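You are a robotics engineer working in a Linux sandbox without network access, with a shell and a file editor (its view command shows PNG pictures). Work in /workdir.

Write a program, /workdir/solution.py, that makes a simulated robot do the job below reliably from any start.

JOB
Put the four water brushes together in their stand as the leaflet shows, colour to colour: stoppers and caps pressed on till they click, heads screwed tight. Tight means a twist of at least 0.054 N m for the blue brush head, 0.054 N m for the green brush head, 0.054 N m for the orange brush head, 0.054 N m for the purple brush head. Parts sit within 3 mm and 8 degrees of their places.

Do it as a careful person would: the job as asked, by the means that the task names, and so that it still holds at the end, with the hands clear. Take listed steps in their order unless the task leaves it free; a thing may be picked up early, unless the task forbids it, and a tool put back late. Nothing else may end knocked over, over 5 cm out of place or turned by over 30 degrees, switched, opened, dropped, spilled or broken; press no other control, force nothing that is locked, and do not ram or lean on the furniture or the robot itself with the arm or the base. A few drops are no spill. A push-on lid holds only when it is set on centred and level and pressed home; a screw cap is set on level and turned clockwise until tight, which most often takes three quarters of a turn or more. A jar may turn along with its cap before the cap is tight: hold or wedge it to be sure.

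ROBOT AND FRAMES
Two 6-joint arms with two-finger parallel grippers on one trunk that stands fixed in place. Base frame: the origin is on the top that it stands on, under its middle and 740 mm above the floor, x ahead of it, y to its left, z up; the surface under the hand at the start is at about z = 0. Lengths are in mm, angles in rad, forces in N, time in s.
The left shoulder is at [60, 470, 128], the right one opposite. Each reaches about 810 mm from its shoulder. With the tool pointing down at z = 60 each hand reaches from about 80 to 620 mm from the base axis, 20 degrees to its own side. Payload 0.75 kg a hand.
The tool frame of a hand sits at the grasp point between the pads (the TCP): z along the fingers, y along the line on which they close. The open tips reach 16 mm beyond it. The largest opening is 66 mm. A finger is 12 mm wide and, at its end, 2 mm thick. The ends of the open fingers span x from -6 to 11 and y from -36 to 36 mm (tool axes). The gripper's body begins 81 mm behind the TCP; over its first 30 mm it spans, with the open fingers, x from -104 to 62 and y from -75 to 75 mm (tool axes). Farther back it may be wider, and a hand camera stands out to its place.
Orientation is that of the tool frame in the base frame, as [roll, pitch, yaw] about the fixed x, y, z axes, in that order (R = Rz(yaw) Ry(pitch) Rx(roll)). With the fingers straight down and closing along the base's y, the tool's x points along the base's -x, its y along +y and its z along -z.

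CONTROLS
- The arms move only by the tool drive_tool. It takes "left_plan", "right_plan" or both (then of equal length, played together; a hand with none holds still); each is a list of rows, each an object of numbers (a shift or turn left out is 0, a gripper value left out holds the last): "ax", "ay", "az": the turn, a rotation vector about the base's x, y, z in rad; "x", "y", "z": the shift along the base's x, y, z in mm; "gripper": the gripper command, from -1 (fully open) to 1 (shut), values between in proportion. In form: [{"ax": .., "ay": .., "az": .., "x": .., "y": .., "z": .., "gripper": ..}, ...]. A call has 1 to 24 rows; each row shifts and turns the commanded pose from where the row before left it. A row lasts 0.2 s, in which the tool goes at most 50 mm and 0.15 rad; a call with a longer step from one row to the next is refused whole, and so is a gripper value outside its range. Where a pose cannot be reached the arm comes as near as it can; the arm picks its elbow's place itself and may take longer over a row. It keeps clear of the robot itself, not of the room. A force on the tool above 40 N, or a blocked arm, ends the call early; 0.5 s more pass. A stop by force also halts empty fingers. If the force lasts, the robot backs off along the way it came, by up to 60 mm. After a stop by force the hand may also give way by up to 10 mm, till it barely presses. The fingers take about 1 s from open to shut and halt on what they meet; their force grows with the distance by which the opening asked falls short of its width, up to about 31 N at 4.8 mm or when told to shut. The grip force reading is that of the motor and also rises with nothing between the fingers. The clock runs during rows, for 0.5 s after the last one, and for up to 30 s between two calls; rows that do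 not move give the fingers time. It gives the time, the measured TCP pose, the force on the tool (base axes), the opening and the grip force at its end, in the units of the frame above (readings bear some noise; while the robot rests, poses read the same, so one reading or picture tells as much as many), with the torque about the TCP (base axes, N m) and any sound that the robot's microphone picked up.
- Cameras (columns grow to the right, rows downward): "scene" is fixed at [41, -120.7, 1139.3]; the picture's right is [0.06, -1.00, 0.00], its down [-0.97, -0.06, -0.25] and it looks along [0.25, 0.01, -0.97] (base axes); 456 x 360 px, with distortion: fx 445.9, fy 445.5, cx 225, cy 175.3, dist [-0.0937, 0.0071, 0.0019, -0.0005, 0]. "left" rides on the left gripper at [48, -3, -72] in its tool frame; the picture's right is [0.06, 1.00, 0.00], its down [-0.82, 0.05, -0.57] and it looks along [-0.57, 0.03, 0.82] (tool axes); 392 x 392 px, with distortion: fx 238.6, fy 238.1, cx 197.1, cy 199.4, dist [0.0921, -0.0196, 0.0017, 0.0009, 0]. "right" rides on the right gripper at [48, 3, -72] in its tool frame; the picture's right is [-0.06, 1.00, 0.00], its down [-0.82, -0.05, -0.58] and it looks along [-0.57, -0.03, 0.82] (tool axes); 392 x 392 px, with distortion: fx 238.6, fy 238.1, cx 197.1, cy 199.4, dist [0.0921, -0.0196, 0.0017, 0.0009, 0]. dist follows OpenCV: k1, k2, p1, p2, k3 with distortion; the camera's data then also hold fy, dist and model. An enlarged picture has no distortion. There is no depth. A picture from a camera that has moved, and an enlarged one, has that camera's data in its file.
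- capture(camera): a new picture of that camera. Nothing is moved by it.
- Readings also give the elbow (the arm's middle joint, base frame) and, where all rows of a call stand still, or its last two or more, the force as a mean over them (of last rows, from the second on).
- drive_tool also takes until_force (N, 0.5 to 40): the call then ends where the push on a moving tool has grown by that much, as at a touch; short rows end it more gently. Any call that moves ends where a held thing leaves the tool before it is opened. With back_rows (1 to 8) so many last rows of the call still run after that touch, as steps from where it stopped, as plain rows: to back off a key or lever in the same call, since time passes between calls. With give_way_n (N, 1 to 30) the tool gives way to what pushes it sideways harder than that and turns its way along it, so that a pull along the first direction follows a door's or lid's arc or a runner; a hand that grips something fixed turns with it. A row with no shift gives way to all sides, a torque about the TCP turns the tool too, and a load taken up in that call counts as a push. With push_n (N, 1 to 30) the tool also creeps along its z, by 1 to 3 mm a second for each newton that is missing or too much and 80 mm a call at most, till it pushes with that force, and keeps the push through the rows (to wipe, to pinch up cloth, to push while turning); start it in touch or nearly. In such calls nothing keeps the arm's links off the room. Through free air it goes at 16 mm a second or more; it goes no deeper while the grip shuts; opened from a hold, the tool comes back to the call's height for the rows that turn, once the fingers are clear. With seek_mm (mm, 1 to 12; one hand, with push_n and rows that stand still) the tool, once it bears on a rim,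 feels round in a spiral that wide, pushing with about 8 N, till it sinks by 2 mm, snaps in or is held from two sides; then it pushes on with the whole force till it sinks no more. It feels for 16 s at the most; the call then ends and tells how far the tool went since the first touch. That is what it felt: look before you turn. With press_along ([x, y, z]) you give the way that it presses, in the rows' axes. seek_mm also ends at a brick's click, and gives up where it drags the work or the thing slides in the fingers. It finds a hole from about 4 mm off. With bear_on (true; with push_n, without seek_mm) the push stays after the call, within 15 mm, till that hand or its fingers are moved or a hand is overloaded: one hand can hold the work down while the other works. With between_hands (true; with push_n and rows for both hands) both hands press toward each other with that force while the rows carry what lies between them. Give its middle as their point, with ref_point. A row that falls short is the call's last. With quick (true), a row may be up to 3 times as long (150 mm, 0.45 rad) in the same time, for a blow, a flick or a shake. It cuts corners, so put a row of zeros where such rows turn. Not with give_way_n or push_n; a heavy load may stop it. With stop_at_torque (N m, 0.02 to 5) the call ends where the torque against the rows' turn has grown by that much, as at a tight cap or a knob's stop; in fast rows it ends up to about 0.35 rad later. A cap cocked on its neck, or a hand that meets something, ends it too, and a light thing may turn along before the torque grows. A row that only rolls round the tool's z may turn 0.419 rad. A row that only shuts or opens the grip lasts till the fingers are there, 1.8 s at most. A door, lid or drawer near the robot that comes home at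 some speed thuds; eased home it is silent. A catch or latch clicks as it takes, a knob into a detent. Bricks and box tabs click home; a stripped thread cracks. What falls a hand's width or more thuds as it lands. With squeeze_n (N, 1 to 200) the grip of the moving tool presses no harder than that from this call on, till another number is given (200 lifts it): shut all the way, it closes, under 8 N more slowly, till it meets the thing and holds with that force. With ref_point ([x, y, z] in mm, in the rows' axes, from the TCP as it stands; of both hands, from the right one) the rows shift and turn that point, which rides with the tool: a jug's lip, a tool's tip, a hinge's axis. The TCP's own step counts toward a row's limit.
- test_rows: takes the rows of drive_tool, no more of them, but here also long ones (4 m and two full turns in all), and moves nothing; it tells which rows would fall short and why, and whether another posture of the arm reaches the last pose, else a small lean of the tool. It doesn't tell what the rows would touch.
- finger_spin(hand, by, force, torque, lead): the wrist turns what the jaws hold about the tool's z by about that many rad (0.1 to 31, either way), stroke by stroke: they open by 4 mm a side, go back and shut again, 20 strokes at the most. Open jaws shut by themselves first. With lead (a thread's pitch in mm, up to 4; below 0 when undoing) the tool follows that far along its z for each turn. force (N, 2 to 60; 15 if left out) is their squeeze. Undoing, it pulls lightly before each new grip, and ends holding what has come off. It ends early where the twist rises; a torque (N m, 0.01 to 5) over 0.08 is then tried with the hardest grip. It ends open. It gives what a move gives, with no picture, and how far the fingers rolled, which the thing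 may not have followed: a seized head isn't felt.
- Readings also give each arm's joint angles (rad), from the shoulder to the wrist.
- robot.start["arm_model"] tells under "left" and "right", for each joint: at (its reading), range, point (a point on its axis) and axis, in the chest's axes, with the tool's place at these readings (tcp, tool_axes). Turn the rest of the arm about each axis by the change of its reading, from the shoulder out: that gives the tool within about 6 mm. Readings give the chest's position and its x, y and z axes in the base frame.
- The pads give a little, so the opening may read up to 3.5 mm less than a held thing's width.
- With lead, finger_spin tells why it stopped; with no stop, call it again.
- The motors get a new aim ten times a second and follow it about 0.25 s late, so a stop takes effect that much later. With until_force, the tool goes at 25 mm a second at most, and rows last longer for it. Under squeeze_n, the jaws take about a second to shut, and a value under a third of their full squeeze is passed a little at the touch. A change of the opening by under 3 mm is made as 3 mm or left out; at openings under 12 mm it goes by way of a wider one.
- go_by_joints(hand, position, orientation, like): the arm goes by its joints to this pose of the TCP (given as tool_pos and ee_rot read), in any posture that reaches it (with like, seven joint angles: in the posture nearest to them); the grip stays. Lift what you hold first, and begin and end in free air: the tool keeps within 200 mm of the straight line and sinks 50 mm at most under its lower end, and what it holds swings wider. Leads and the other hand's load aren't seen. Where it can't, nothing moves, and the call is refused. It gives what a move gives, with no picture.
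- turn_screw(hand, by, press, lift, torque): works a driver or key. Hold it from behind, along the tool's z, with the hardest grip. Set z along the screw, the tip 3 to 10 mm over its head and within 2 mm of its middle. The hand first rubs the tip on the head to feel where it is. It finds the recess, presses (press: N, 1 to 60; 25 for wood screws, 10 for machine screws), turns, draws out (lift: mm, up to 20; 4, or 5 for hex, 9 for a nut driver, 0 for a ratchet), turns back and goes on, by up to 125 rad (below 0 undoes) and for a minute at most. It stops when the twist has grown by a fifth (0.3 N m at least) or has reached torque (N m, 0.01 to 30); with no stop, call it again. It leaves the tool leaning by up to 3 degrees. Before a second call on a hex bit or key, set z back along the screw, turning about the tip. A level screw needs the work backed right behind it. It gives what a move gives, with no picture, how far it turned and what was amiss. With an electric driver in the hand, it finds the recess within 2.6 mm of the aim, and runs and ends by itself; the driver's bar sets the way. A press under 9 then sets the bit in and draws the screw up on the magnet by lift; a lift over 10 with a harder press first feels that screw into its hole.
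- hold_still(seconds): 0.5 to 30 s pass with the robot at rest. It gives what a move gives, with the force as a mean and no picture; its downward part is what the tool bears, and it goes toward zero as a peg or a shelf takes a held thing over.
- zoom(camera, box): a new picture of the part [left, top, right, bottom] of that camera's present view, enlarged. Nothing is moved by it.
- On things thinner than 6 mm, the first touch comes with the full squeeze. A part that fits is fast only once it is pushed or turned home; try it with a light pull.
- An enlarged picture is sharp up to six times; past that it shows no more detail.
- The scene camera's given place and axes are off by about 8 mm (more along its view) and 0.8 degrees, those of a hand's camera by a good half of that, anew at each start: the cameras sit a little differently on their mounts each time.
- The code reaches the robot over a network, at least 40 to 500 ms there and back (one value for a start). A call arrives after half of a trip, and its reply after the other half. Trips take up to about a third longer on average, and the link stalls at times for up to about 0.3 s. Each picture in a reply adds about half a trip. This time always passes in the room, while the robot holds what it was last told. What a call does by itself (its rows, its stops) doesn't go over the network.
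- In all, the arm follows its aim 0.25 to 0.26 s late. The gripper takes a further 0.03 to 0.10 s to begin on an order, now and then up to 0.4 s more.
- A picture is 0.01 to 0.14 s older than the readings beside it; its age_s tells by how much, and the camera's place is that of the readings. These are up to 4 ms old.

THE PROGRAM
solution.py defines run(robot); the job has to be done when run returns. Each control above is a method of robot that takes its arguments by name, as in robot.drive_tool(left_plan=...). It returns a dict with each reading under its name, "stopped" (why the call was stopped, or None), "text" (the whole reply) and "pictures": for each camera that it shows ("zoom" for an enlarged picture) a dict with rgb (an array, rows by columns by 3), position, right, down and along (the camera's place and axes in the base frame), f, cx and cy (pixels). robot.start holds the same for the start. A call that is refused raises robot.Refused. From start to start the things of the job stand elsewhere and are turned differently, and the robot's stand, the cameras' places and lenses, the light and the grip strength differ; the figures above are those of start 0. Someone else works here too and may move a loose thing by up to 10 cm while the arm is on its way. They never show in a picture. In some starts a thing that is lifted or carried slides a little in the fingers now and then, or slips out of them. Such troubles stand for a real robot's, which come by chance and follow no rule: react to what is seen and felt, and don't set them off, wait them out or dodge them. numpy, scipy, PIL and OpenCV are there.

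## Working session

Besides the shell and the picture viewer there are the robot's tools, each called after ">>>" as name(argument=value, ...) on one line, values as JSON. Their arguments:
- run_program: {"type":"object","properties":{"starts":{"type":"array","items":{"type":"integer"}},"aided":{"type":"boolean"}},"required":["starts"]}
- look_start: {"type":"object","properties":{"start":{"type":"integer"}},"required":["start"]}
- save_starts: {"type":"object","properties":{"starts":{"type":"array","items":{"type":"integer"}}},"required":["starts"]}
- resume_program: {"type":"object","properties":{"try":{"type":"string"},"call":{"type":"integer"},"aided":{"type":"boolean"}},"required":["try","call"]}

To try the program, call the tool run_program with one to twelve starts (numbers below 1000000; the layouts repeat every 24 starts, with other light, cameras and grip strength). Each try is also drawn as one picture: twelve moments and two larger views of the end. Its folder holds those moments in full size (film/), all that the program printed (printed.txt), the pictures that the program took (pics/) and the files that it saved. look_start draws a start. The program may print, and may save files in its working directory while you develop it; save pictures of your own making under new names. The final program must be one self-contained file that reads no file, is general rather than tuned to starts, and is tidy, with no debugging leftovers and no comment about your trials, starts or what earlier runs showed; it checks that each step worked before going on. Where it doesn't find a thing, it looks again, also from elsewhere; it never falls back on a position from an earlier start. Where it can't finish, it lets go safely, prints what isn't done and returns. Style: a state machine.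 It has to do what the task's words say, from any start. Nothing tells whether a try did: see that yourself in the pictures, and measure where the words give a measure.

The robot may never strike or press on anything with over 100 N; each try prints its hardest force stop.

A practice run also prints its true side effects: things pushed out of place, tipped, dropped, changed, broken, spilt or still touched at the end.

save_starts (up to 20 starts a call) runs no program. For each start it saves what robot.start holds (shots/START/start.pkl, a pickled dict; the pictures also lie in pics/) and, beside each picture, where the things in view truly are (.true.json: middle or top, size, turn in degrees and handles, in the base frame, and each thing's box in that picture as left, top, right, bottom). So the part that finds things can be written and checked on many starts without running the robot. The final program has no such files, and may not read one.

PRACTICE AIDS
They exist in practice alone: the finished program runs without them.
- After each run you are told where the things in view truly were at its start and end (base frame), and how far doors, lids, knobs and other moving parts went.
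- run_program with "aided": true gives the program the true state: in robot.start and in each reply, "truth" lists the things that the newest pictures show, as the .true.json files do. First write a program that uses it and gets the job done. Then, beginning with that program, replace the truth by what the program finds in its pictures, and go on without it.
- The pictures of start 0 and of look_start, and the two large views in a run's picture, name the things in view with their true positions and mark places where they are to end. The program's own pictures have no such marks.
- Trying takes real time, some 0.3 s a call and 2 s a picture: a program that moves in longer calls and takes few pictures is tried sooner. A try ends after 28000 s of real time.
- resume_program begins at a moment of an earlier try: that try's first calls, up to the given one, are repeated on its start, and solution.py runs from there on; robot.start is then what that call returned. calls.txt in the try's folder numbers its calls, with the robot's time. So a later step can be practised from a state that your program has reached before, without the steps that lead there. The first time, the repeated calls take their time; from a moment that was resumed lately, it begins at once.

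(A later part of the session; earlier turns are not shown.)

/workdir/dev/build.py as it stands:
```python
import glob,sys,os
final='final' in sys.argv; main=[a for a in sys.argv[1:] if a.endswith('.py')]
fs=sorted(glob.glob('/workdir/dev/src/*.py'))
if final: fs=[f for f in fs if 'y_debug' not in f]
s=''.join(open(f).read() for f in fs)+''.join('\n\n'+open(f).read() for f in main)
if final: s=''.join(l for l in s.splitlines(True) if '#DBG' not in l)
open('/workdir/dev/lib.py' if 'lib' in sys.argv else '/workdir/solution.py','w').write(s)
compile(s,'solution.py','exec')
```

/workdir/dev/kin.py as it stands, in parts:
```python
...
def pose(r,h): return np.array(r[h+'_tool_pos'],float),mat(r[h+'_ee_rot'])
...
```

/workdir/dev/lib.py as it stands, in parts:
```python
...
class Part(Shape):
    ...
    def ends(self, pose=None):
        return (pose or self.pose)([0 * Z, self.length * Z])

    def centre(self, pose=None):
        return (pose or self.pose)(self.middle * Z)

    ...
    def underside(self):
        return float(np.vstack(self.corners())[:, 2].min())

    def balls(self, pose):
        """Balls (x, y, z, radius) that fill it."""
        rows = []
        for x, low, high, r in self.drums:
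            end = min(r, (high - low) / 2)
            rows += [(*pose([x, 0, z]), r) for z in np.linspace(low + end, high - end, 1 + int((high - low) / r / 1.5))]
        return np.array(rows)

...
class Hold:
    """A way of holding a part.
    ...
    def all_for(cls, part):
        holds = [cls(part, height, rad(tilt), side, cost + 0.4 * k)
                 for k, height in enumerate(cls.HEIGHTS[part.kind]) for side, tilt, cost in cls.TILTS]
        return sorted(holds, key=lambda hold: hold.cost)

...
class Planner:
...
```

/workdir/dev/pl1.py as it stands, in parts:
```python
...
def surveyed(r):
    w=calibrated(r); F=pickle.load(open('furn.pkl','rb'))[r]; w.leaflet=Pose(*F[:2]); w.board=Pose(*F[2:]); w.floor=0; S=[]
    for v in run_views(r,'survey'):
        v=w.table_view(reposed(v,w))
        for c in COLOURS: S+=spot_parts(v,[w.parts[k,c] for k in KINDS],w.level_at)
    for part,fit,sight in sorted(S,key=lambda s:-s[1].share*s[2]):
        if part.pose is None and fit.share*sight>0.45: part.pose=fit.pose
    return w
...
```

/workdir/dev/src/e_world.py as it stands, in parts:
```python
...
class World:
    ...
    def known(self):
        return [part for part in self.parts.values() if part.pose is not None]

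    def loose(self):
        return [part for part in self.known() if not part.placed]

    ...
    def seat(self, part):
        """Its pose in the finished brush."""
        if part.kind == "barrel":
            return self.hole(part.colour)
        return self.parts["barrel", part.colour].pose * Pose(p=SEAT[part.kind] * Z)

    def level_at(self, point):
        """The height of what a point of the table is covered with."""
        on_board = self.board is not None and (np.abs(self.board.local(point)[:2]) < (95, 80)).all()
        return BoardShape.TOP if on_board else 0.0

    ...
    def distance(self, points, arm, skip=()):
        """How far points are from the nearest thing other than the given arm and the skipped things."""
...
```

```bash
cd /workdir && cat dev/src/e_world.py dev/src/f_arm.py
```

```text
# ---------------------------------------------------------------- what the arms must keep clear of

def box_distance(points, low, high):
    beyond = np.maximum(np.array(low) - points, points - np.array(high))
    return norm(np.maximum(beyond, 0), axis=1) + np.minimum(beyond.max(1), 0)


def rod_distances(points, starts, ends):
    """Distances of points (rows) from line segments (columns)."""
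    span = ends - starts
    offset = points[:, None] - starts
    t = np.clip((offset * span).sum(2) / ((span ** 2).sum(1) + 1e-9), 0, 1)
    return norm(offset - t[..., None] * span, axis=2)


def drum_distance(points, centre, radius, top):
    out, up = norm(points[:, :2] - centre[:2], axis=1) - radius, points[:, 2] - top
    return np.hypot(np.maximum(out, 0), np.maximum(up, 0)) + np.minimum(np.maximum(out, up), 0)


HAND_BALLS = np.array(
    [(x, y, -85, 15) for x in (-11, 11) for y in (-64, -40, -14, 14, 40, 64)]
    + [(50, 0, -82, 14), (32, 0, -86, 10), (-52, 0, -120, 18), (-12, 0, -112, 33), (0, 0, -150, 44), (0, 0, -197, 42)]
    + [(x, y, z, 19) for x, z in ((-102, -110), (-80, -120)) for y in (-11, 11)], float)


def finger_balls(opening):
    """The fingers' surfaces as small balls (x, y, z, radius) in the tool frame."""
    rows = []
    for z in (15.5, 12, 8, 4, 0, -6, -13, -21, -30, -40, -52, -64):
        back = np.interp(z, (-64, -40, 0, 16), (-22, -26, -8, -1.5))
        front = np.interp(z, (-64, -40, 0, 16), (26, 31, 11, 6.5))
        thick = np.interp(z, (-64, -40, -20, 0, 16), (27, 26, 19, 10, 2))
        r = 0.5 if z > 10 else min(0.3 * thick, 6)
        margin = np.clip((4 - z) / 10, 0, 4)
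        rows += [(x, side * (opening / 2 + y), z, r + margin) for side in (1, -1) for y in (r, thick - r)
                 for x in (back + r, (back + front) / 2, front - r)]
    return np.array(rows)


def box_corners(low, high):
    return np.array(list(itertools.product(*zip(low, high))), float)


class World:
    """The room, which is fixed, and the things on the table as far as they are known."""
    BACK_WALL, SIDE_WALL = 715.0, -630.0
    OTHER_WORK = ((230, 420, 0), (720, 1500, 40))

    def __init__(self):
        self.stand_shape, self.board_shape, self.leaflet_shape = StandShape(), BoardShape(), LeafletShape()
        self.stand = None
        self.board = None
        self.leaflet = None
        self.parts = {(kind, colour): Part(kind, colour) for kind in KINDS for colour in COLOURS}
        self.arms = []
        self.floor = 70.0

    def known(self):
        return [part for part in self.parts.values() if part.pose is not None]

    def loose(self):
        return [part for part in self.known() if not part.placed]

    def below(self, part):
        """The parts of the same brush that go on before it."""
        return [self.parts[kind, part.colour] for kind in KINDS[:KINDS.index(part.kind)]]

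    def hole(self, colour):
        return self.stand * Pose(p=(StandShape.HOLE_X[colour], 0, StandShape.FLOOR))

    def seat(self, part):
        """Its pose in the finished brush."""
        if part.kind == "barrel":
            return self.hole(part.colour)
        return self.parts["barrel", part.colour].pose * Pose(p=SEAT[part.kind] * Z)

    def level_at(self, point):
        """The height of what a point of the table is covered with."""
        on_board = self.board is not None and (np.abs(self.board.local(point)[:2]) < (95, 80)).all()
        return BoardShape.TOP if on_board else 0.0

    def leaflet_distance(self, points):
        pose, half = (self.leaflet, LeafletShape.HALF + 8) if self.leaflet else (flat_pose(420, 0, 0), 340)
        x, y, z = pose.local(points).T
        front = z * np.sin(LeafletShape.LEAN) - x * np.cos(LeafletShape.LEAN)
        return np.maximum(np.maximum(front, z - LeafletShape.HEIGHT), np.abs(y) - half) - 3

    def distance(self, points, arm, skip=()):
        """How far points are from the nearest thing other than the given arm and the skipped things."""
        x, y, z = points.T
        found = [self.BACK_WALL - x, y - self.SIDE_WALL, self.leaflet_distance(points),
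                 drum_distance(points, np.zeros(3), 54, 62), box_distance(points, *self.OTHER_WORK),
                 box_distance(points, (500, 500, 0), (720, 1500, 270))]
        if "table" not in skip:
            found.append(z - self.floor)
        if self.stand and "stand" not in skip:
            local, g = self.stand.local(points), StandShape.G
            found.append(box_distance(local, (-g["bl"], g["b0"], -20), (g["bl"], g["b1"], StandShape.TOP)))
            found.append(box_distance(local, (-g["pl"], g["w0"] - 1, -20), (g["pl"], g["w1"] + 1, g["ph"])))
        if self.board and "board" not in skip:
            found.append(self.board_shape.distance(self.board.local(points)))
        rods = [((0, 0, 60), (0, 0, 130), 42), ((0, 0, 130), (-110, 0, 800), 36)]
        for other in self.arms:
            base = other.chain.shoulder
            found += [drum_distance(points, base, 106, 22), drum_distance(points, base, 66, 80)]
            if other is not arm and "arms" not in skip:
                rods += other.rods()
        starts, ends, radii = (np.array(column, float) for column in zip(*rods))
        found.append((rod_distances(points, starts, ends) - radii).min(1))
        low, high = points.min(0) - 130, points.max(0) + 130
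        found += [part.distance(points) for part in self.known()
                  if part not in skip and (part.pose.p > low).all() and (part.pose.p < high).all()]
        return np.min(found, 0)

    def clearance(self, arm, q, opening=None, skip=(), load=True):
        """The least gap between the arm at true joint angles q, with its load, and anything else."""
        tool, joints, _ = arm.chain.links(q)
        shoulder, elbow, wrist = joints[1:4]
        balls = np.vstack([arm.hand_balls(opening)] + ([arm.load.balls(arm.load.grip)] if load and arm.load else []))
        hand = tool(balls[:, :3])
        forearm = wrist + np.outer((0.17, 0.33, 0.55, 0.78, 1.0), elbow - wrist)
        gaps = self.distance(np.vstack([hand, forearm]), arm, skip) - np.r_[balls[:, 3], 42, 42, 32, 32, 44]
        own = rod_distances(hand, np.array([shoulder - 60 * Z, shoulder]), np.array([shoulder + 30 * Z, elbow]))
        return float(min(gaps.min(), (own - [62, 36] - balls[:, 3:]).min()))

    def table_view(self, view):
        """The view without the things that bear colours but are no loose parts."""
        g = StandShape.G
        things = [self.stand(box_corners((-g["bl"], g["b0"], 6), (g["bl"], g["b1"], StandShape.TOP))),
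                  box_corners(*self.OTHER_WORK), box_corners((-200, -900, 0), (800, self.SIDE_WALL, 300))]
        if self.leaflet:
            things.append(self.leaflet(self.leaflet_shape.corners))
        things += [corners for part in self.known() if part.placed for corners in part.corners()]
        return view.without(things, 2)

    def view_of(self, view, point, wanted=()):
        """The view without what hides the wanted parts at a point, or has their colour."""
        far = view.camera.local(point)[2]
        things = [finger for arm in self.arms if arm is not view.arm for finger in arm.fingers()]
        for other in self.parts.values():
            where = other.where()
            if other not in wanted and where is not None:
                if any(other.colour == part.colour for part in wanted) or view.camera.local(other.centre(where))[2] < far - 8:
                    things += other.corners(where)
        return view.without(things)


# ---------------------------------------------------------------- one arm

class Trouble(Exception):
    """A step did not work out; the state machine decides what follows."""


class Arm:
    """An arm, with what is known about the gap between its readings and its true pose.

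    'Motor' angles are those that the readings give; 'true' angles are those of the links.
    """
    ERROR_SPREAD = np.r_[[0.02, 0.012, 0.012, 0.04, 0.04, 0.04], [0.001, 0.002, 0.008, 0.008], [4.0] * 3, [0.007] * 3]
    GIVE = np.array([2.5, 2.5, 2.3, 9.5, 9.5, 20.0]) / 1000
    FRICTION = np.array([4.2, 2.4, 2.4, 1.8, 1.6, 4.0]) / 1000
    GEAR_FRICTION = 0.46

    def __init__(self, robot, side, world):
        start = robot.start
        self.robot, self.side, self.world = robot, side, world
        self.chain = Chain(start["arm_model"][side], start["chest position"])
        self.errors = np.zeros(len(self.ERROR_SPREAD))
        self.load = None
        self.sounds = ""
        self.ball_cache = {}
        self.read(start)
        picture = start["pictures"][side]
        self.lens = {key: picture[key] for key in ("f", "cx", "cy", "dist")}
        self.frame = np.array(picture["rgb"].shape[1::-1], float)
        self.mount = self.chain.forward(self.motor).inverse() * self.camera_pose(picture)
        self.command = self.motor - self.droop(self.motor)
        self.bias = np.zeros(6)
        self.swinging = False

    @staticmethod
    def camera_pose(picture):
        U, _, V = np.linalg.svd(np.array([picture["right"], picture["down"], picture["along"]], float).T)
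        return Pose(U @ V, picture["position"])

    def read(self, reply):
        side = self.side
        tool = Pose(Rotation.from_euler("xyz", reply[side + "_ee_rot"]).as_matrix(), reply[side + "_tool_pos"])
        self.motor = self.chain.blend(tool, np.delete(np.array(reply[side + "_joint angles"], float), 2), 0.0007)
        self.opening = float(reply[side + "_opening"])
        self.force = np.array(reply.get(side + "_mean force", reply[side + "_contact_force"]), float)
        self.reply = reply

    # -- calibrated model

    def offsets(self, q, errors=None):
        errors = self.errors if errors is None else errors
        return errors[:6] + np.r_[0, errors[6:10], 0] * self.chain.weight_torque(q)

    def true_angles(self, motor=None):
        motor = self.motor if motor is None else motor
        return motor + self.offsets(motor)

    def motor_angles(self, q):
        return q - self.offsets(q - self.errors[:6])

    def tool(self):
        return self.chain.forward(self.true_angles())

    def camera_mount(self, errors=None):
        return self.mount.nudged((self.errors if errors is None else errors)[10:])

    def camera(self, motor, errors):
        return self.chain.forward(motor + self.offsets(motor, errors)) * self.camera_mount(errors)

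    # -- shape

    def hand_balls(self, opening=None):
        key = round(self.opening if opening is None else opening)
        if key not in self.ball_cache:
            self.ball_cache[key] = np.vstack([finger_balls(key), HAND_BALLS + [0, 0, 0, 4]])
        return self.ball_cache[key]

    def fingers(self):
        return [self.tool()(finger) for finger in finger_outline(self.opening)]

    def rods(self):
        tool, joints, _ = self.chain.links(self.true_angles())
        return [(joints[1], joints[2], 55), (joints[2], joints[3], 50), (joints[3], tool.p, 50),
                (tool([0, -60, -85]), tool([0, 60, -85]), 35), (tool([50, 0, -85]), tool([-100, 0, -115]), 35)]

    # -- pictures

    def look(self, points=None, margin=0.0):
        """A picture of the hand camera: all of its view, or enlarged to the given points."""
        if self.swinging:
            self.call("hold_still", seconds=0.5)
        box = np.r_[0, 0, self.frame]
        if points is not None:
            local = (self.tool() * self.camera_mount()).local(points)
            flat = local[:, :2] / np.maximum(local[:, 2:], 1.0)
            pixels = flat * (1 + self.lens["dist"][0] * np.minimum((flat ** 2).sum(1, keepdims=True), 1.5))
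            pixels = np.clip(pixels * self.lens["f"] + [self.lens["cx"], self.lens["cy"]], 0, self.frame)
            half = np.ptp(pixels, axis=0).max() / 2 + margin * self.lens["f"] / max(local[:, 2].mean(), 40)
            half = np.clip(half, self.frame.min() / 12, self.frame.min() / 2)
            middle = np.clip((pixels.min(0) + pixels.max(0)) / 2, half, self.frame - half)
            box = np.r_[middle - half, middle + half]
        reply = self.robot.zoom(camera=self.side, box=[int(round(v)) for v in box])
        picture = reply["pictures"]["zoom"]
        self.motor = self.chain.blend(self.camera_pose(picture) * self.mount.inverse(), self.motor, 0.002)
        view = View(picture, self.tool() * self.camera_mount(), self.tool(), self.opening)
        view.arm, view.motor = self, self.motor.copy()
        DBG.view(view, picture, reply)  #DBG
        return view

    # -- motion

    def call(self, name, **arguments):
        reply = getattr(self.robot, name)(**arguments)
        self.read(reply)
        self.sounds += str(reply.get("sound", ""))
        self.swinging = name == "go_by_joints"
        DBG.call(self, name, arguments, reply)  #DBG
        return reply

    def droop(self, motor):
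        return self.GIVE * self.chain.weight_torque(motor)

    def friction(self, motor):
        return self.FRICTION + self.GEAR_FRICTION * np.abs(self.droop(motor))

    def forget_command(self):
        """After the robot has moved its aim by itself, takes the aim to be that of an arm at rest."""
        self.command, self.bias = self.motor - self.droop(self.motor), np.zeros(6)

    def swing(self, q):
        """Goes by the joints to true angles q, to within the joints' friction."""
        motor = self.motor_angles(q)
        command = np.clip(motor - self.droop(motor), self.chain.low + 0.01, self.chain.high - 0.01)
        tool = self.chain.forward(command)
        try:
            reply = self.call("go_by_joints", hand=self.side, position=tool.p.tolist(),
                              orientation=Rotation.from_matrix(tool.R).as_euler("xyz").tolist(),
                              like=np.insert(command, 2, 0).tolist())
        except self.robot.Refused as refusal:
            raise Trouble(f"the arm refused a move ({refusal})")
        if reply["stopped"] or np.abs(self.motor - motor).max() > 0.12:
            self.forget_command()
            raise Trouble(f"a move fell short ({reply['stopped']})")
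        self.command, self.bias = command, np.zeros(6)

    def play(self, commands, **options):
        """Sends joint commands as rows; the last row rests."""
        poses = [self.chain.forward(q) for q in [self.command, *commands]]
        rows = [dict(zip(("x", "y", "z", "ax", "ay", "az"), np.r_[b.p - a.p, turn_of(b.R @ a.R.T)].tolist()))
                for a, b in zip(poses, poses[1:])]
        reply = self.call("drive_tool", **{self.side + "_plan": rows + [{"x": 0}]}, **options)
        self.command = commands[-1]
        if reply["stopped"]:
            self.forget_command()
        return reply

    def glide(self, goal, pace=40.0, free=True, **options):
        """Moves the tool straight to a pose at pace mm/s; each joint's command leads by its friction."""
        start, q = self.tool(), self.true_angles()
        step = start.step_to(goal)
        count = int(np.clip(np.ceil(max(norm(step[:3]) / (0.2 * pace), norm(step[3:]) / 0.06)) + 1, 2, 22))
        path = [self.motor]
        for t in np.arange(1, count + 1) / count:
            q = self.chain.nearest(start.nudged(step * (1.5 * t - 0.5 * t ** 3)), q)
            if q is None:
                raise Trouble("a pose is out of reach")
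            path.append(self.motor_angles(q))
        commands, way = [], np.zeros(6)
        for before, now in zip(path, path[1:]):
            moving = np.abs(now - before) > 0.0008 / count
            way = np.where(moving, np.sign(now - before), way)
            commands.append(now - self.droop(now) + self.bias + way * self.friction(now))
        reply = self.play(commands, **options)
        if free:
            if reply["stopped"]:
                raise Trouble(f"a move was stopped ({reply['stopped']})")
            self.bias += 0.5 * np.clip(path[-1] - self.motor, -0.008, 0.008) * (way != 0)
        return reply

    def settle(self, goal, point, across, upward, tries=6):
        """Glides until a point of the tool is that near to its place, sideways and in height."""
        for k in range(tries + 1):
            miss = goal(point) - self.tool()(point)
            DBG.miss.append((k, miss))  #DBG
            if norm(miss[:2]) < across and abs(miss[2]) < upward and norm(self.tool().step_to(goal)[3:]) < 0.02:
                return True
            if k < tries:
                self.glide(goal)
        return False

    def set_opening(self, opening):
        if abs(opening - self.opening) > 1.5:
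            self.call("drive_tool", **{self.side + "_plan": [{"gripper": float(np.clip(1 - opening / 33, -1, 1))}]})

    def shut(self, force):
        self.call("drive_tool", **{self.side + "_plan": [{"gripper": 1.0}, {"x": 0}, {"x": 0}]}, squeeze_n=force)

    def way_is_clear(self, start, goal, gap):
        """Whether the straight way in joint space keeps the gap, or as much of it as its ends have."""
        ends = [self.chain.forward(q).p for q in (start, goal)]
        own = [min(gap, self.world.clearance(self, q) - 1.5) for q in (start, goal)]
        steps = int(np.ceil(np.abs((goal - start) * [550, 550, 450, 220, 220, 120]).sum() / 22))
        for t in sorted(np.arange(1, steps) / steps, key=lambda t: abs(t - 0.5)):
            q = start + t * (goal - start)
            p = self.chain.forward(q).p
            need = min([gap] + [o + 0.2 * norm(p - end) for o, end in zip(own, ends)])
            if self.world.clearance(self, q) < need:
                return False
        return True

    def lifted(self, q, height):
        """A posture above q, drawn in towards the shoulder where it has to be."""
        tool = self.chain.forward(q)
        inward = unit((self.chain.shoulder - tool.p) * [1, 1, 0])
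        for draw in (0, 40, 90, 150):
            found = self.chain.nearest(tool.shifted(height * Z + draw * inward), q)
            if found is not None and self.chain.room(found) > 0.03 and self.world.clearance(self, found) > 15:
                return found
        return None

    def route(self, goal, gap=22):
        """Postures to go through, the goal last, or None."""
        start = self.true_angles()
        if self.way_is_clear(start, goal, gap):
            return [goal]
        ups, downs = ([v for v in (self.lifted(q, h) for h in (70, 150, 240)) if v is not None] for q in (start, goal))
        middles = [v for v in (self.lifted((start + goal) / 2, h) for h in (60, 140, 240)) if v is not None]
        hubs = [np.r_[q[0], -0.35, 1.55, q[3:]] for q in ((start + goal) / 2, goal, start)]
        known = {}

        def clear(a, b):
            key = (id(a), id(b))
            if key not in known:
                known[key] = self.way_is_clear(a, b, gap)
            return known[key]

        options = itertools.chain(([v] for v in middles + ups + downs + hubs), itertools.product(ups, downs),
                                  itertools.product(ups, hubs, downs))
        for vias in options:
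            way = [start, *vias, goal]
            if all(self.world.clearance(self, v) > 15 for v in vias) and all(map(clear, way, way[1:])):
                return way[1:]
        return None

    def travel(self, goals):
        """Goes to the first of the given postures that it can get to."""
        for goal in itertools.islice(goals, 6):
            way = self.route(goal)
            if way is None:
                continue
            try:
                for q in way:
                    self.swing(q)
                return goal
            except Trouble as trouble:
                DBG.say("travel:", trouble)  #DBG
                if "refused" not in str(trouble):
                    raise
        raise Trouble("no clear way")

    def effort(self, q):
        return float(np.abs(q - self.true_angles()) @ [1, 1, 1, 0.45, 0.45, 0.3] + 0.25 * abs(q[3]))

    def look_postures(self, target, distance, directions, raised=0.3, rolls=range(0, 360, 30), gap=25):
        """Clear postures in which the camera looks at a target, best first.

        directions: (way of looking, cost) pairs. raised: how far above the picture's middle the target is.
        """
        mount, found = self.camera_mount().inverse(), []
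        for direction, cost in directions:
            for roll in rolls:
                R = frame_along(direction, X) @ rot_z(rad(roll)) @ rot_x(-raised)
                tool = Pose(R, target - distance * unit(direction)) * mount
                found += [(cost + self.effort(q), q) for q in self.chain.postures(tool, 0.15)]
        for _, q in sorted(found, key=lambda item: item[0]):
            if self.world.clearance(self, q) > gap:
                yield q

    def park(self):
        """Moves the arm out of the other one's way."""
        home = np.array([0.12, -0.3, 1.65, 0, 1.75, 0.1])
        if np.abs(self.true_angles() - home)[:3].max() > 0.1:
            self.travel([home])


def downward(most, cost=2.0):
    """Ways of looking down, with a cost that grows with the slant."""
    return [(-Z, 0.0)] + [(rot_z(a) @ rot_y(s) @ -Z, cost * s) for s in np.arange(0.2, most + 0.01, 0.2)
                          for a in rad(np.arange(0, 360, 45))]


class Calibration:
    """Fits the joint and camera errors of both arms, and the stand's pose, to sightings of the stand."""

    def __init__(self, world):
        self.world = world
        self.sightings = []
        self.places = []

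    def add(self, view, fit, moved=False):
        if moved or not self.places:
            self.places.append(np.r_[fit.pose.p[:2], yaw_of(fit.pose)])
        floor = np.diag(np.repeat([0.3, 0.0012], 3) ** 2)
        covariance = np.linalg.inv(fit.information + np.diag(np.repeat([30, 0.2], 3) ** -2.0)) + floor
        whiten = np.linalg.cholesky(np.linalg.inv(covariance)).T
        self.sightings.append((view.arm, view.motor, view.camera.inverse() * fit.pose, whiten, len(self.places) - 1))

    def misfits(self, x):
        arms = self.world.arms
        n = len(Arm.ERROR_SPREAD)
        errors = {arm: x[i * n:(i + 1) * n] * Arm.ERROR_SPREAD for i, arm in enumerate(arms)}
        places = [flat_pose(*place) for place in x[2 * n:].reshape(-1, 3)]
        return np.array([whiten @ (arm.camera(motor, errors[arm]) * seen).step_to(places[place])
                         for arm, motor, seen, whiten, place in self.sightings])

    def solve(self):
        """Returns how badly each sighting agrees with the result, in standard deviations."""
        arms, n = self.world.arms, len(Arm.ERROR_SPREAD)

        def residuals(x):
            misfits = self.misfits(x)
            soften = (1 + (misfits ** 2).sum(1, keepdims=True) / 30) ** -0.4
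            return np.r_[(misfits * soften).ravel(), x[:2 * n]]

        x = np.concatenate([arm.errors / Arm.ERROR_SPREAD for arm in arms] + self.places)
        x = least_squares(residuals, x, x_scale="jac", ftol=1e-4, max_nfev=25).x
        for i, arm in enumerate(arms):
            arm.errors = x[i * n:(i + 1) * n] * Arm.ERROR_SPREAD
        self.places = list(x[2 * n:].reshape(-1, 3))
        self.world.stand = flat_pose(*self.places[-1])
        return norm(self.misfits(x), axis=1)
```

```bash
cd /workdir && cat dev/src/g_plans.py dev/src/y_debug.py dev/m_survey.py dev/off.py dev/pl1.py dev/sv1.py
```

```text
# ---------------------------------------------------------------- planning how to hold and set a part

PAD_MIDDLE = 2.5
HOVER = 45.0


class Hold:
    """A way of holding a part.

    height: where on the part the pads are. tilt: by how much the fingers point down when the part is upright.
    side: 1 with the camera below the fingers then, -1 with the camera above.
    """
    HEIGHTS = {"barrel": (50, 62, 74), "stopper": (14.5,), "head": (15, 20), "cap": (28, 37)}
    TILTS = ((1, 30, 0.0), (1, 22, 0.3), (1, 12, 0.9), (1, 2, 1.6), (-1, 44, 1.2), (-1, 30, 1.8), (-1, 15, 2.4),
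             (1, -15, 3.0), (-1, -15, 3.0), (1, 60, 1.0), (1, 90, 1.2))

    def __init__(self, part, height, tilt, side, cost):
        self.part, self.height, self.tilt, self.side, self.cost = part, height, tilt, side, cost

    @classmethod
    def all_for(cls, part):
        holds = [cls(part, height, rad(tilt), side, cost + 0.4 * k)
                 for k, height in enumerate(cls.HEIGHTS[part.kind]) for side, tilt, cost in cls.TILTS]
        return sorted(holds, key=lambda hold: hold.cost)

    def grip(self, depth):
        """The part's pose in the tool frame, with the pads' middle at a depth along the fingers."""
        up = np.array([-self.side * np.cos(self.tilt), 0, -np.sin(self.tilt)])
        return Pose(frame_along(up, Y), np.array([PAD_MIDDLE, 0, depth]) - self.height * up)


class Take:
    """A planned grasp: the arm, the hold, the posture at the part and the one above it."""

    def __init__(self, arm, hold, grip, opening, posture, above, cost):
        self.arm, self.hold, self.grip, self.opening = arm, hold, grip, opening
        self.posture, self.above, self.cost = posture, above, cost


def spun(pose, angle):
    return Pose(pose.R @ rot_z(angle), pose.p)


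def awkwardness(arm, q):
    """A cost for postures in which the arm moves badly: wrist or elbow straight, joints near their ends."""
    return (4 * max(0, 0.55 - abs(q[4])) + 3 * max(0, 0.8 - q[2]) + 3 * max(0, 0.35 - arm.chain.room(q))
            + 0.1 * abs(q[3]) + 0.3 * (q[4] < 0))


def postures_with_lift(arm, tool, lift):
    """Pairs of postures at a pose and a shift away from it, between which the arm can glide."""
    for q in arm.chain.postures(tool, 0.12):
        away = arm.chain.nearest(tool.shifted(lift), q)
        if away is not None and arm.chain.room(away) > 0.08 and away[2] > 0.36:
            if min(abs(q[4]), abs(away[4])) > 0.22 and np.abs(away - q).max() < 0.6:
                yield q, away


class Planner:
    def __init__(self, world):
        self.world = world

    def spins(self, part, pose, hold):
        """Turns about the part's axis from which the fingers may come, each with a cost."""
        if abs(pose.axis[2]) > 0.75:
            return [(a, 0.0) for a in rad(np.arange(0, 360, 180 if part.kind == "barrel" else 30))]
        if part.kind == "barrel":
            return [(0.0, 0.0), (np.pi, 0.0)]
        level = np.arctan2(-pose.R[2, 0], pose.R[2, 1])
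        return [(level + half + rad(lean), abs(lean) / 25) for lean in (0, 12, -12, 24, -24) for half in (0, np.pi)]

    def takes(self, arm, hold, pose):
        """The ways in which an arm can grasp a part that has a pose."""
        world, part = self.world, hold.part
        loose = world.loose()
        support = world.floor + world.level_at(pose(hold.height * Z))
        found = []
        for spin, cost in self.spins(part, pose, hold):
            tool = spun(pose, spin) * hold.grip(0).inverse()
            if tool.axis[2] > -0.6:
                continue
            for opening, cramp in ((2 * part.radius + 9, 0.0), (2 * part.radius + 4.5, 0.6)):
                tips = tool([(x, y * (opening / 2 + 1), 16) for x in (-1.5, 6.5) for y in (1, -1)])
                depth = max(6.0, (support + 1.3 - tips[:, 2].min()) / -tool.axis[2])
                if depth > 13.6:
                    continue
                at = tool.shifted(-depth * tool.axis)
                for q, above in postures_with_lift(arm, at, HOVER * Z):
                    if world.clearance(arm, q, opening, [part, "arms", *loose], False) < 0.2:
                        continue
                    gap = world.clearance(arm, q, opening, [part, "arms", "table", "board"], False)
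                    if gap > -3 and world.clearance(arm, above, opening, [part, "arms"], False) > 12:
                        total = hold.cost + cost + cramp + awkwardness(arm, q) + 0.25 * max(0, 3 - gap) + 2.5 * max(0, -gap)
                        found.append(Take(arm, hold, hold.grip(depth), opening, q, above, total))
            if found and min(take.cost for take in found) < hold.cost + cost + 0.5:
                break
        return sorted(found, key=lambda take: take.cost)

    def settings(self, arm, part, grip):
        """(cost, posture at the seat, posture above it) for setting a held part in its place."""
        world, found = self.world, []
        seat = world.seat(part)
        opening = 2 * part.radius + 8
        skip = [part, "arms", *world.below(part)]
        for angle in rad(np.arange(0, 360, 180 if part.kind == "barrel" else 15)):
            tool = spun(seat, angle) * grip.inverse()
            if part.kind == "barrel":
                tool = tool.shifted(6 * Z)
            for q, above in postures_with_lift(arm, tool, (HOVER + ENTRY[part.kind]) * Z):
                found.append((awkwardness(arm, q) + awkwardness(arm, above), q, above))
        clear = []
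        for cost, q, above in sorted(found, key=lambda item: item[0]):
            if clear and cost > clear[0][0]:
                break
            gap = world.clearance(arm, q, opening, skip, False)
            if gap > 2 and world.clearance(arm, above, opening, skip, False) > 12:
                clear = sorted(clear + [(cost + 0.08 * max(0, 12 - gap), q, above)], key=lambda item: item[0])
        return clear

    def direct(self, part, pose, known=None):
        """The best grasp from which a part can go straight to its place, or None."""
        known = {} if known is None else known
        best, least = None, np.inf
        for k, hold in enumerate(Hold.all_for(part)):
            for arm in self.world.arms:
                if hold.cost >= least or hold.tilt < 0:
                    continue
                if (k, arm) not in known:
                    known[k, arm] = min([s[0] for s in self.settings(arm, part, hold.grip(11))], default=np.inf)
                if hold.cost + known[k, arm] < least:
                    for take in self.takes(arm, hold, pose)[:1]:
                        if take.cost + known[k, arm] < least:
                            best, least = take, take.cost + known[k, arm]
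        if best:
            best.total = least
        return best

    def free_spots(self, part, near):
        """Places on the table with room for a part, the nearest first."""
        spots = np.array(list(itertools.product(np.arange(130, 500, 30.0), np.arange(-420, 361, 30.0), [8.0])))
        room = self.world.distance(spots, None, [part, "table", "arms"])
        cost = norm(spots - near, axis=1) / 150 + np.maximum(0, 110 - room) / 25 + np.abs(spots[:, 0] - 300) / 120
        order = np.argsort(cost)
        return spots[order[room[order] > part.length / 2 + 18]]

    def laying(self, arm, part, grip, spot, yaw):
        """(pose, posture, posture above) for laying a held part down, or None."""
        pose = part.lying(spot, yaw)
        tool = min((spun(pose, a) * grip.inverse() for a in (0, np.pi)), key=lambda tool: tool.axis[2])
        balls = arm.hand_balls(2 * part.radius + 8)
        lowest = min(np.vstack(part.corners(tool * grip))[:, 2].min(), (tool(balls[:, :3])[:, 2] - balls[:, 3]).min())
        if np.vstack(part.corners(tool * grip))[:, 2].min() - lowest > 6:
            return None
        tool = tool.shifted((0.8 - lowest) * Z)
        for q, above in postures_with_lift(arm, tool, HOVER * Z):
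            if awkwardness(arm, q) < 1.5 and self.world.clearance(arm, q, 2 * part.radius + 8, [part, "arms", "table"], False) > 8:
                return tool * grip, q, above
        return None

    def aside(self, arm, part, grip, near, known):
        """Where to lay a held part so that it can then go straight to its place, or None."""
        best, least = None, np.inf
        for count, spot in enumerate(self.free_spots(part, near)[:120]):
            for yaw in rad(np.arange(0, 360, 45)):
                laying = self.laying(arm, part, grip, spot, yaw)
                take = laying and self.direct(part, part.lying(spot, yaw), known)
                if take and take.total < least:
                    best, least = laying, take.total
            if least < 2 + 0.1 * count:
                break
        return best

    def indirect(self, part):
        """The best grasp for laying a part elsewhere, or None."""
        takes, known = [], {}
        for hold in Hold.all_for(part):
            for arm in self.world.arms:
                for take in self.takes(arm, hold, part.pose)[:1]:
                    take.cost += 2 * abs(hold.tilt - 0.2) - hold.cost + abs(hold.height - part.middle) / 25
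                    takes.append(take)
        for take in sorted(takes, key=lambda take: take.cost)[:5]:
            if self.aside(take.arm, part, take.grip, part.centre(), known):
                return take
        return None


ENTRY = {"barrel": 26.0, "stopper": 9.0, "head": 18.5, "cap": 37.0}  # how far a part goes in from first overlap


class Debug:
    def __init__(self):
        self.n = 0; self.truth = {}; self.time = 0; self.calls = 0; self.tag = ''; self.t0 = time.time(); self.moves = []; self.miss = []
    def say(self, *a):
        with np.printoptions(precision=2, suppress=True, linewidth=200):
            print(f"[{self.time:.0f}s c{self.calls} v{self.n}]", *[f'{x:.2f}' if isinstance(x, float) else x for x in a], flush=True, file=open('log.txt', 'a'))
    def take(self, reply):
        self.calls += 1
        for t in reply.get('truth') or []: self.truth[t['name']] = t
    def view(self, view, picture, reply):
        self.take(reply); self.n += 1; view.n = self.n
        os.makedirs('v', exist_ok=True)
        pickle.dump(dict(picture={k: picture[k] for k in picture.keys()}, side=view.arm.side, motor=view.motor, opening=view.arm.opening, camera=(view.camera.R, view.camera.p),
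                         tool=(view.tool.R, view.tool.p), truth=reply.get('truth'), tag=self.tag, time=self.time, errors=view.arm.errors.copy()), open(f'v/{self.n:04d}.pkl', 'wb'))
    def call(self, arm, name, arguments, reply):
        self.take(reply); self.time = reply['time']
        extra = [l for l in reply['text'].split('\n') if not l.startswith(('left_', 'right_', 'chest', 'time', 'truth', 'right joints', 'left joints'))]
        if extra: self.say('   reply', name, arm.side, extra, reply['stopped'])
    def dump(self, name, obj):
        pickle.dump(obj, open(name + '.pkl', 'wb'))
DBG = Debug()
def run(robot):
    world = World(); arms = world.arms = [Arm(robot, s, world) for s in ("left", "right")]
    cal = Calibration(world); shape = StandShape(); moves = []
    def go(arm, goals):
        before = arm.motor.copy(); arm.travel(goals); arm.call('hold_still', seconds=0.5)
        moves.append((arm.side, before, arm.command.copy(), arm.motor.copy(), arm.force.copy()))
    for arm in arms: arm.park()
    for arm in arms:
        s = np.sign(arm.chain.shoulder[1]); DBG.tag = 'cal'
        if world.stand is None:
            go(arm, arm.look_postures(np.array([280, -10, 46.]), 340, downward(0.6)))
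            view = arm.look(); fit = fit_stand(view, shape, None); DBG.say('first', fit and (fit.pose.p, yaw_of(fit.pose), fit.share, fit.count))
            cal.add(view, fit); cal.solve()
        for az, dip, dist, roll in ((0, 75, 260, 0), (45, 50, 220, 0), (-45, 50, 220, 0), (0, 40, 190, 0), (0, 70, 220, 90), (30, 80, 220, 180), (-30, 70, 220, -90), (-20, 55, 230, 150), (20, 35, 240, 30)):
            target = world.stand([0, -4, 40]); radial = np.arctan2(*(target - arm.chain.shoulder)[1::-1])
            found = []
            for da, dd, dr in itertools.product((0, -15, 15), (0, -8, 8), (0, -25, 25)):
                R = rot_z(radial + rad(az + da)) @ rot_y(rad(dip + dd)) @ rot_x(rad(roll + dr)) @ np.array([[0, 0, 1], [1, 0, 0], [0, 1, 0.]]) @ rot_x(-0.35)
                d = rot_z(radial + rad(az + da)) @ rot_y(rad(dip + dd)) @ X
                tool = Pose(R, target - dist * d) * arm.camera_mount().inverse()
                found += [(abs(da) + abs(dd) + abs(dr) + 10 * arm.effort(q), q) for q in arm.chain.postures(tool, 0.15)]
            try: go(arm, (q for _, q in sorted(found, key=lambda i: i[0]) if world.clearance(arm, q) > 20))
            except Trouble as t: DBG.say(az, dip, t); continue
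            view = arm.look(); fit = fit_stand(view, shape, world.stand)
            DBG.say(arm.side, az, dip, roll, fit and (np.round(world.stand.step_to(fit.pose) * [1, 1, 1, 57, 57, 57], 1), round(fit.share, 2), fit.count))
            if fit: cal.add(view, fit); m = cal.solve()
        DBG.say(m, arm.errors * 1000); DBG.tag = 'survey'
        for k, y in enumerate((270, 90) if s > 0 else (-90, -270, -450)):
            for x in (170, 335, 490)[::1 if k % 2 else -1]:
                target = np.array([x, y, 10.])
                try: go(arm, arm.look_postures(target, 340, downward(0.6), 0.42))
                except Trouble as t: DBG.say(x, y, t); continue
                arm.look(target[None], 135)
        arm.park()
    DBG.dump('cal', dict(moves=moves, stand=(world.stand.R, world.stand.p), errors=[a.errors for a in arms], mounts=[(a.mount.R, a.mount.p) for a in arms], truth=DBG.truth))
    DBG.say('stand', world.stand.p, np.degrees(yaw_of(world.stand)), DBG.truth.get('brush stand'), 'real', time.time() - DBG.t0)
"""offline helpers"""
import sys, glob, pickle, os
sys.path.insert(0,'/workdir/dev')
from lib import *
def load_view(path):
    d=pickle.load(open(path,'rb'))
    v=View(d['picture'],Pose(*d['camera']),Pose(*d['tool']),d['opening']); v.d=d; v.motor=d['motor']; v.side=d['side']; v.tag=d['tag']; v.path=path
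    return v
def run_views(run,tag=None):
    vs=[load_view(p) for p in sorted(glob.glob(f'/workdir/runs/{run}/v/*.pkl'))]
    return [v for v in vs if tag is None or v.tag==tag]
def montage(ims,cols,path,size=None):
    ims=[np.clip(i,0,255).astype(np.uint8) for i in ims]
    if size: ims=[cv2.resize(i,(size,size*i.shape[0]//i.shape[1]),interpolation=cv2.INTER_AREA if size<i.shape[1] else cv2.INTER_CUBIC) for i in ims]
    h=max(i.shape[0] for i in ims); w=max(i.shape[1] for i in ims); rows=(len(ims)+cols-1)//cols
    out=np.zeros((rows*h,cols*w,3),np.uint8)
    for k,i in enumerate(ims):
        if i.ndim==2: i=np.dstack([i]*3)
        out[k//cols*h:k//cols*h+i.shape[0],k%cols*w:k%cols*w+i.shape[1]]=i
    cv2.imwrite(path,out[...,::-1])
def draw_edges(im,view,shape,pose,col=(255,0,0),k=1):
    e=shape.edges(view,pose)
    if len(e.points)==0: return im
    for p in view.project(pose(e.points)):
        if np.abs(p).max()<5000: cv2.circle(im,tuple(((p+0.5)*k*16-8).round().astype(int)),12,col,-1,cv2.LINE_AA,4)
    return im
def img(view,k=1):
    im=np.clip(view.rgb,0,255).astype(np.uint8).copy()
    return cv2.resize(im,None,fx=k,fy=k,interpolation=cv2.INTER_CUBIC) if k!=1 else im
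RUNS=['009_start0','009_start1']+[f'010_start{s}' for s in (2,5,9,13,18,21,22,23)]
class FakeRobot:
    def __init__(s,n): s.start=pickle.load(open(f'/workdir/shots/{n%24}/start.pkl','rb'))
def offline(run):
    n=int(run.split('start')[1]); w=World(); rb=FakeRobot(n); w.arms=[Arm(rb,s,w) for s in('left','right')]
    return w
def reposed(v,w):
    arm=w.arms[v.side=='right']; tool=arm.chain.forward(arm.true_angles(v.motor))
    u=View(v.d['picture'],tool*arm.camera_mount(),tool,v.d['opening']); u.arm=arm; u.motor=v.motor; u.d=v.d; u.side=v.side; u.tag=v.tag; u.path=v.path
    return u
def calibrated(run):
    w=offline(run); c=pickle.load(open('/workdir/dev/cal2.pkl','rb'))[run]
    for a,e in zip(w.arms,c['errors']): a.errors=e
    w.stand=Pose(*c['stand']); w.truth=pickle.load(open(f'/workdir/runs/{run}/cal.pkl','rb'))['truth']
    return w
from off import *
np.set_printoptions(precision=1,suppress=True,linewidth=260,floatmode='fixed')
def surveyed(r):
    w=calibrated(r); F=pickle.load(open('furn.pkl','rb'))[r]; w.leaflet=Pose(*F[:2]); w.board=Pose(*F[2:]); w.floor=0; S=[]
    for v in run_views(r,'survey'):
        v=w.table_view(reposed(v,w))
        for c in COLOURS: S+=spot_parts(v,[w.parts[k,c] for k in KINDS],w.level_at)
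    for part,fit,sight in sorted(S,key=lambda s:-s[1].share*s[2]):
        if part.pose is None and fit.share*sight>0.45: part.pose=fit.pose
    return w
if __name__=='__main__':
  for r in sys.argv[1:]:
    w=surveyed(r); P=Planner(w); line=[]
    for (k,c),part in w.parts.items():
        t0=time.time()
        if part.pose is None: line.append(f'{c[0]}:?')
        else:
            t=P.direct(part,part.pose); tag=''
            if t is None or t.total>4.5: tag=f'[{t and round(t.total,1)}]'; t=P.indirect(part)
            line.append(f'{c[0]}:'+tag+('none' if t is None else f'{t.arm.side[0]}{t.hold.side*1:+d}/{np.degrees(t.hold.tilt):.0f}/{t.hold.height:.0f}={getattr(t,"total",t.cost):.1f}')+(f'({time.time()-t0:.0f}s)' if time.time()-t0>1.5 else ''))
        part.pose=w.seat(part); part.placed=True
        if c=='purple': print(r[4:],k,*line); line=[]
from off import *
np.set_printoptions(precision=1,suppress=True,linewidth=260,floatmode='fixed')
T=pickle.load(open('truth24.pkl','rb'))
def box(pose,lo,hi): return pose(list(itertools.product(*zip(lo,hi))))
for r in sys.argv[1:]:
    w=calibrated(r); ims=[]; tr={**T[int(r.split('start')[1])],**w.truth}; t0=time.time()
    for k,v in enumerate(run_views(r,'survey')):
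        v=reposed(v,w); F=pickle.load(open('furn.pkl','rb'))[r]; w.leaflet=Pose(*F[:2]); w.board=Pose(*F[2:])
        v=w.table_view(v)
        im=img(v)
        for c in COLOURS:
            for part,fit,sight in spot_parts(v,[Part(kd,c) for kd in KINDS],w.level_at):
                n=f'{c} '+('' if part.kind=='stopper' else 'brush ')+part.kind; cen=part.ends(fit.pose).mean(0)
                err=cen-tr[n]['centre'] if n in tr else np.zeros(3)
                ok=fit.share>0.6 and sight>0.9
                if (ok and norm(err[:2])>12) or False: print(r,k,'OK ' if ok else 'rej',part.name,round(fit.share,2),fit.count,round(sight,2),err)
                if ok and norm(err[:2])<12: tr.setdefault(n,dict(centre=cen)).setdefault('got',[]).append(err)
                draw_edges(im,v,part,fit.pose,(255,255,255) if ok else (255,0,0))
        ims.append(im)
    print(r,'time',round(time.time()-t0),'missing',[n for n in tr if any(k in n for k in KINDS) and 'got' not in tr[n]],'z err',np.array([e[2] for n in tr for e in tr[n].get('got',[])]).std())
    montage(ims,4,'/workdir/my/m.png',392)
```

View /workdir/start0/pics/000_scene.png

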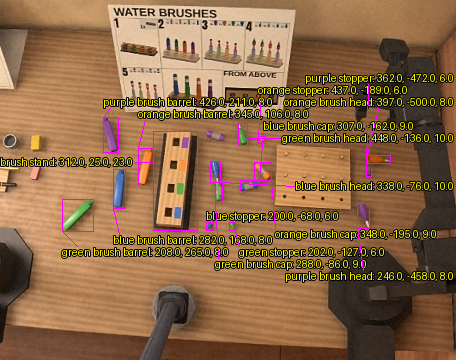

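```bash
cd /workdir/dev && python3 build.py lib && cat > pl2.py <<'EOF'
from pl1 import *
cases={'009_start1':[('stopper','orange'),('cap','purple')],'010_start2':[('barrel','green'),('stopper','blue'),('cap','green'),('cap','orange')],'010_start5':[('cap','orange')],
'010_start9':[('barrel','green'),('head','green')],'010_start13':[('cap','blue'),('cap','orange')],'010_start18':[('stopper','green'),('cap','blue')],'010_start22':[('barrel','blue'),('cap','orange')],'010_start23':[('head','blue'),('cap','blue')]}
T=pickle.load(open('truth24.pkl','rb'))
for r,cs in cases.items():
    w=surveyed(r); P=Planner(w); tr={**T[int(r.split('start')[1])],**w.truth}
    for (k,c),part in w.parts.items():
        if (k,c) in cs and part.pose is not None:
            n=f'{c} '+('' if k=='stopper' else 'brush ')+k
            takes=[t for h in Hold.all_for(part) for a in w.arms for t in P.takes(a,h,part.pose)[:1]]
            near=sorted((round(float(o.distance(part.balls(part.pose)[:,:3]).min()-part.radius),1),o.name) for o in w.loose() if o is not part)[:2]
            print(r,part.name,'centre',part.ends().mean(0),'truth',tr.get(n,{}).get('centre'),'axis',part.pose.axis,'under',round(part.underside(),1),'level',w.level_at(part.centre()),'takes',len(takes),near,'other',w.distance(part.centre()[None],None,[*w.known(),'table','arms']).round())
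        part.pose=w.seat(part); part.placed=True
EOF
python3 pl2.py
```

```text
009_start1 orange stopper centre [ 112.7 -367.4    6.6] truth [116.0, -366.0, 6.0] axis [-0.9  0.4 -0.1] under -0.2 level 0.0 takes 0 [(102.6, 'blue cap'), (177.6, 'green head')] other [9.0]
009_start1 purple cap centre [ 466.3 -227.6    3.1] truth None axis [-0.7 -0.7 -0.1] under -8.1 level 0.0 takes 0 [] other [50.0]
010_start2 green barrel centre [236.8 336.7   3.3] truth [236.0, 336.0, 8.0] axis [ 1.0 -0.3 -0.0] under -5.2 level 0.0 takes 0 [(71.0, 'purple barrel'), (103.2, 'orange barrel')] other [82.0]
010_start2 blue stopper centre [ 534.9 -311.5    6.0] truth [530.0, -312.0, 6.0] axis [-0.4  0.9 -0.2] under -1.2 level 0.0 takes 0 [(30.7, 'blue head'), (63.1, 'green cap')] other [25.0]
010_start2 green cap centre [ 442.0 -318.1    2.1] truth [436.0, -321.0, 16.0] axis [ 0.8 -0.5 -0.2] under -11.7 level 0.0 takes 0 [(22.3, 'orange cap'), (167.2, 'purple cap')] other [18.0]
010_start2 orange cap centre [ 399.2 -268.8   20.8] truth [395.0, -269.0, 23.0] axis [-0.9  0.4 -0.0] under 11.8 level 14.0 takes 0 [(124.3, 'purple cap')] other [6.0]
010_start5 orange cap centre [ 406.9 -309.8   21.1] truth [414.0, -307.0, 23.0] axis [-0.9 -0.5  0.0] under 12.0 level 14.0 takes 0 [(347.9, 'purple cap')] other [6.0]
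010_start9 green barrel centre [414.5 340.0  -0.6] truth [403.0, 338.0, 8.0] axis [ 1.0  0.2 -0.2] under -15.7 level 0.0 takes 0 [(85.5, 'purple barrel'), (185.7, 'orange barrel')] other [81.0]
010_start9 green head centre [ 291.0 -221.8   16.6] truth [293.0, -222.0, 22.0] axis [ 0.8 -0.5 -0.2] under 8.0 level 14.0 takes 0 [(40.5, 'purple cap'), (83.8, 'purple head')] other [6.0]
010_start13 blue cap centre [246.1 -28.7   3.9] truth [245.0, -29.0, 9.0] axis [ 1.0  0.3 -0.1] under -6.2 level 0.0 takes 0 [(186.7, 'green cap'), (190.2, 'purple cap')] other [59.0]
010_start13 orange cap centre [ 455.4 -196.3    3.9] truth [455.0, -192.0, 9.0] axis [-0.9 -0.4 -0.1] under -6.8 level 0.0 takes 0 [(92.7, 'purple cap')] other [36.0]
010_start18 green stopper centre [ 342.6 -397.7    6.5] truth [344.0, -402.0, 6.0] axis [ 0.8 -0.6 -0.1] under -0.5 level 0.0 takes 0 [(-1.0, 'green cap'), (34.9, 'purple stopper')] other [37.0]
010_start18 blue cap centre [ 484.3 -287.1    4.3] truth [485.0, -291.0, 9.0] axis [-0.9  0.5 -0.1] under -6.2 level 0.0 takes 0 [(119.0, 'green cap'), (157.5, 'orange cap')] other [75.0]
010_start22 blue barrel centre [207.3 153.3   0.9] truth [207.0, 155.0, 8.0] axis [ 0.8 -0.6 -0.1] under -10.3 level 0.0 takes 0 [(79.4, 'purple barrel'), (112.7, 'green barrel')] other [147.0]
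010_start22 orange cap centre [ 164.7 -175.5    3.9] truth [162.0, -178.0, 9.0] axis [ 0.4 -0.9 -0.1] under -6.2 level 0.0 takes 0 [(102.0, 'purple cap')] other [112.0]
010_start23 blue head centre [ 382.4 -354.7   17.9] truth [384.0, -356.0, 24.0] axis [ 0.6 -0.8 -0.1] under 8.5 level 14.0 takes 0 [(49.7, 'blue cap'), (118.8, 'green head')] other [2.0]
010_start23 blue cap centre [ 297.6 -312.7   21.1] truth [299.0, -314.0, 23.0] axis [ 0.2 -1.0  0.0] under 11.5 level 14.0 takes 0 [(105.3, 'green cap'), (199.4, 'purple cap')] other [5.0]
```

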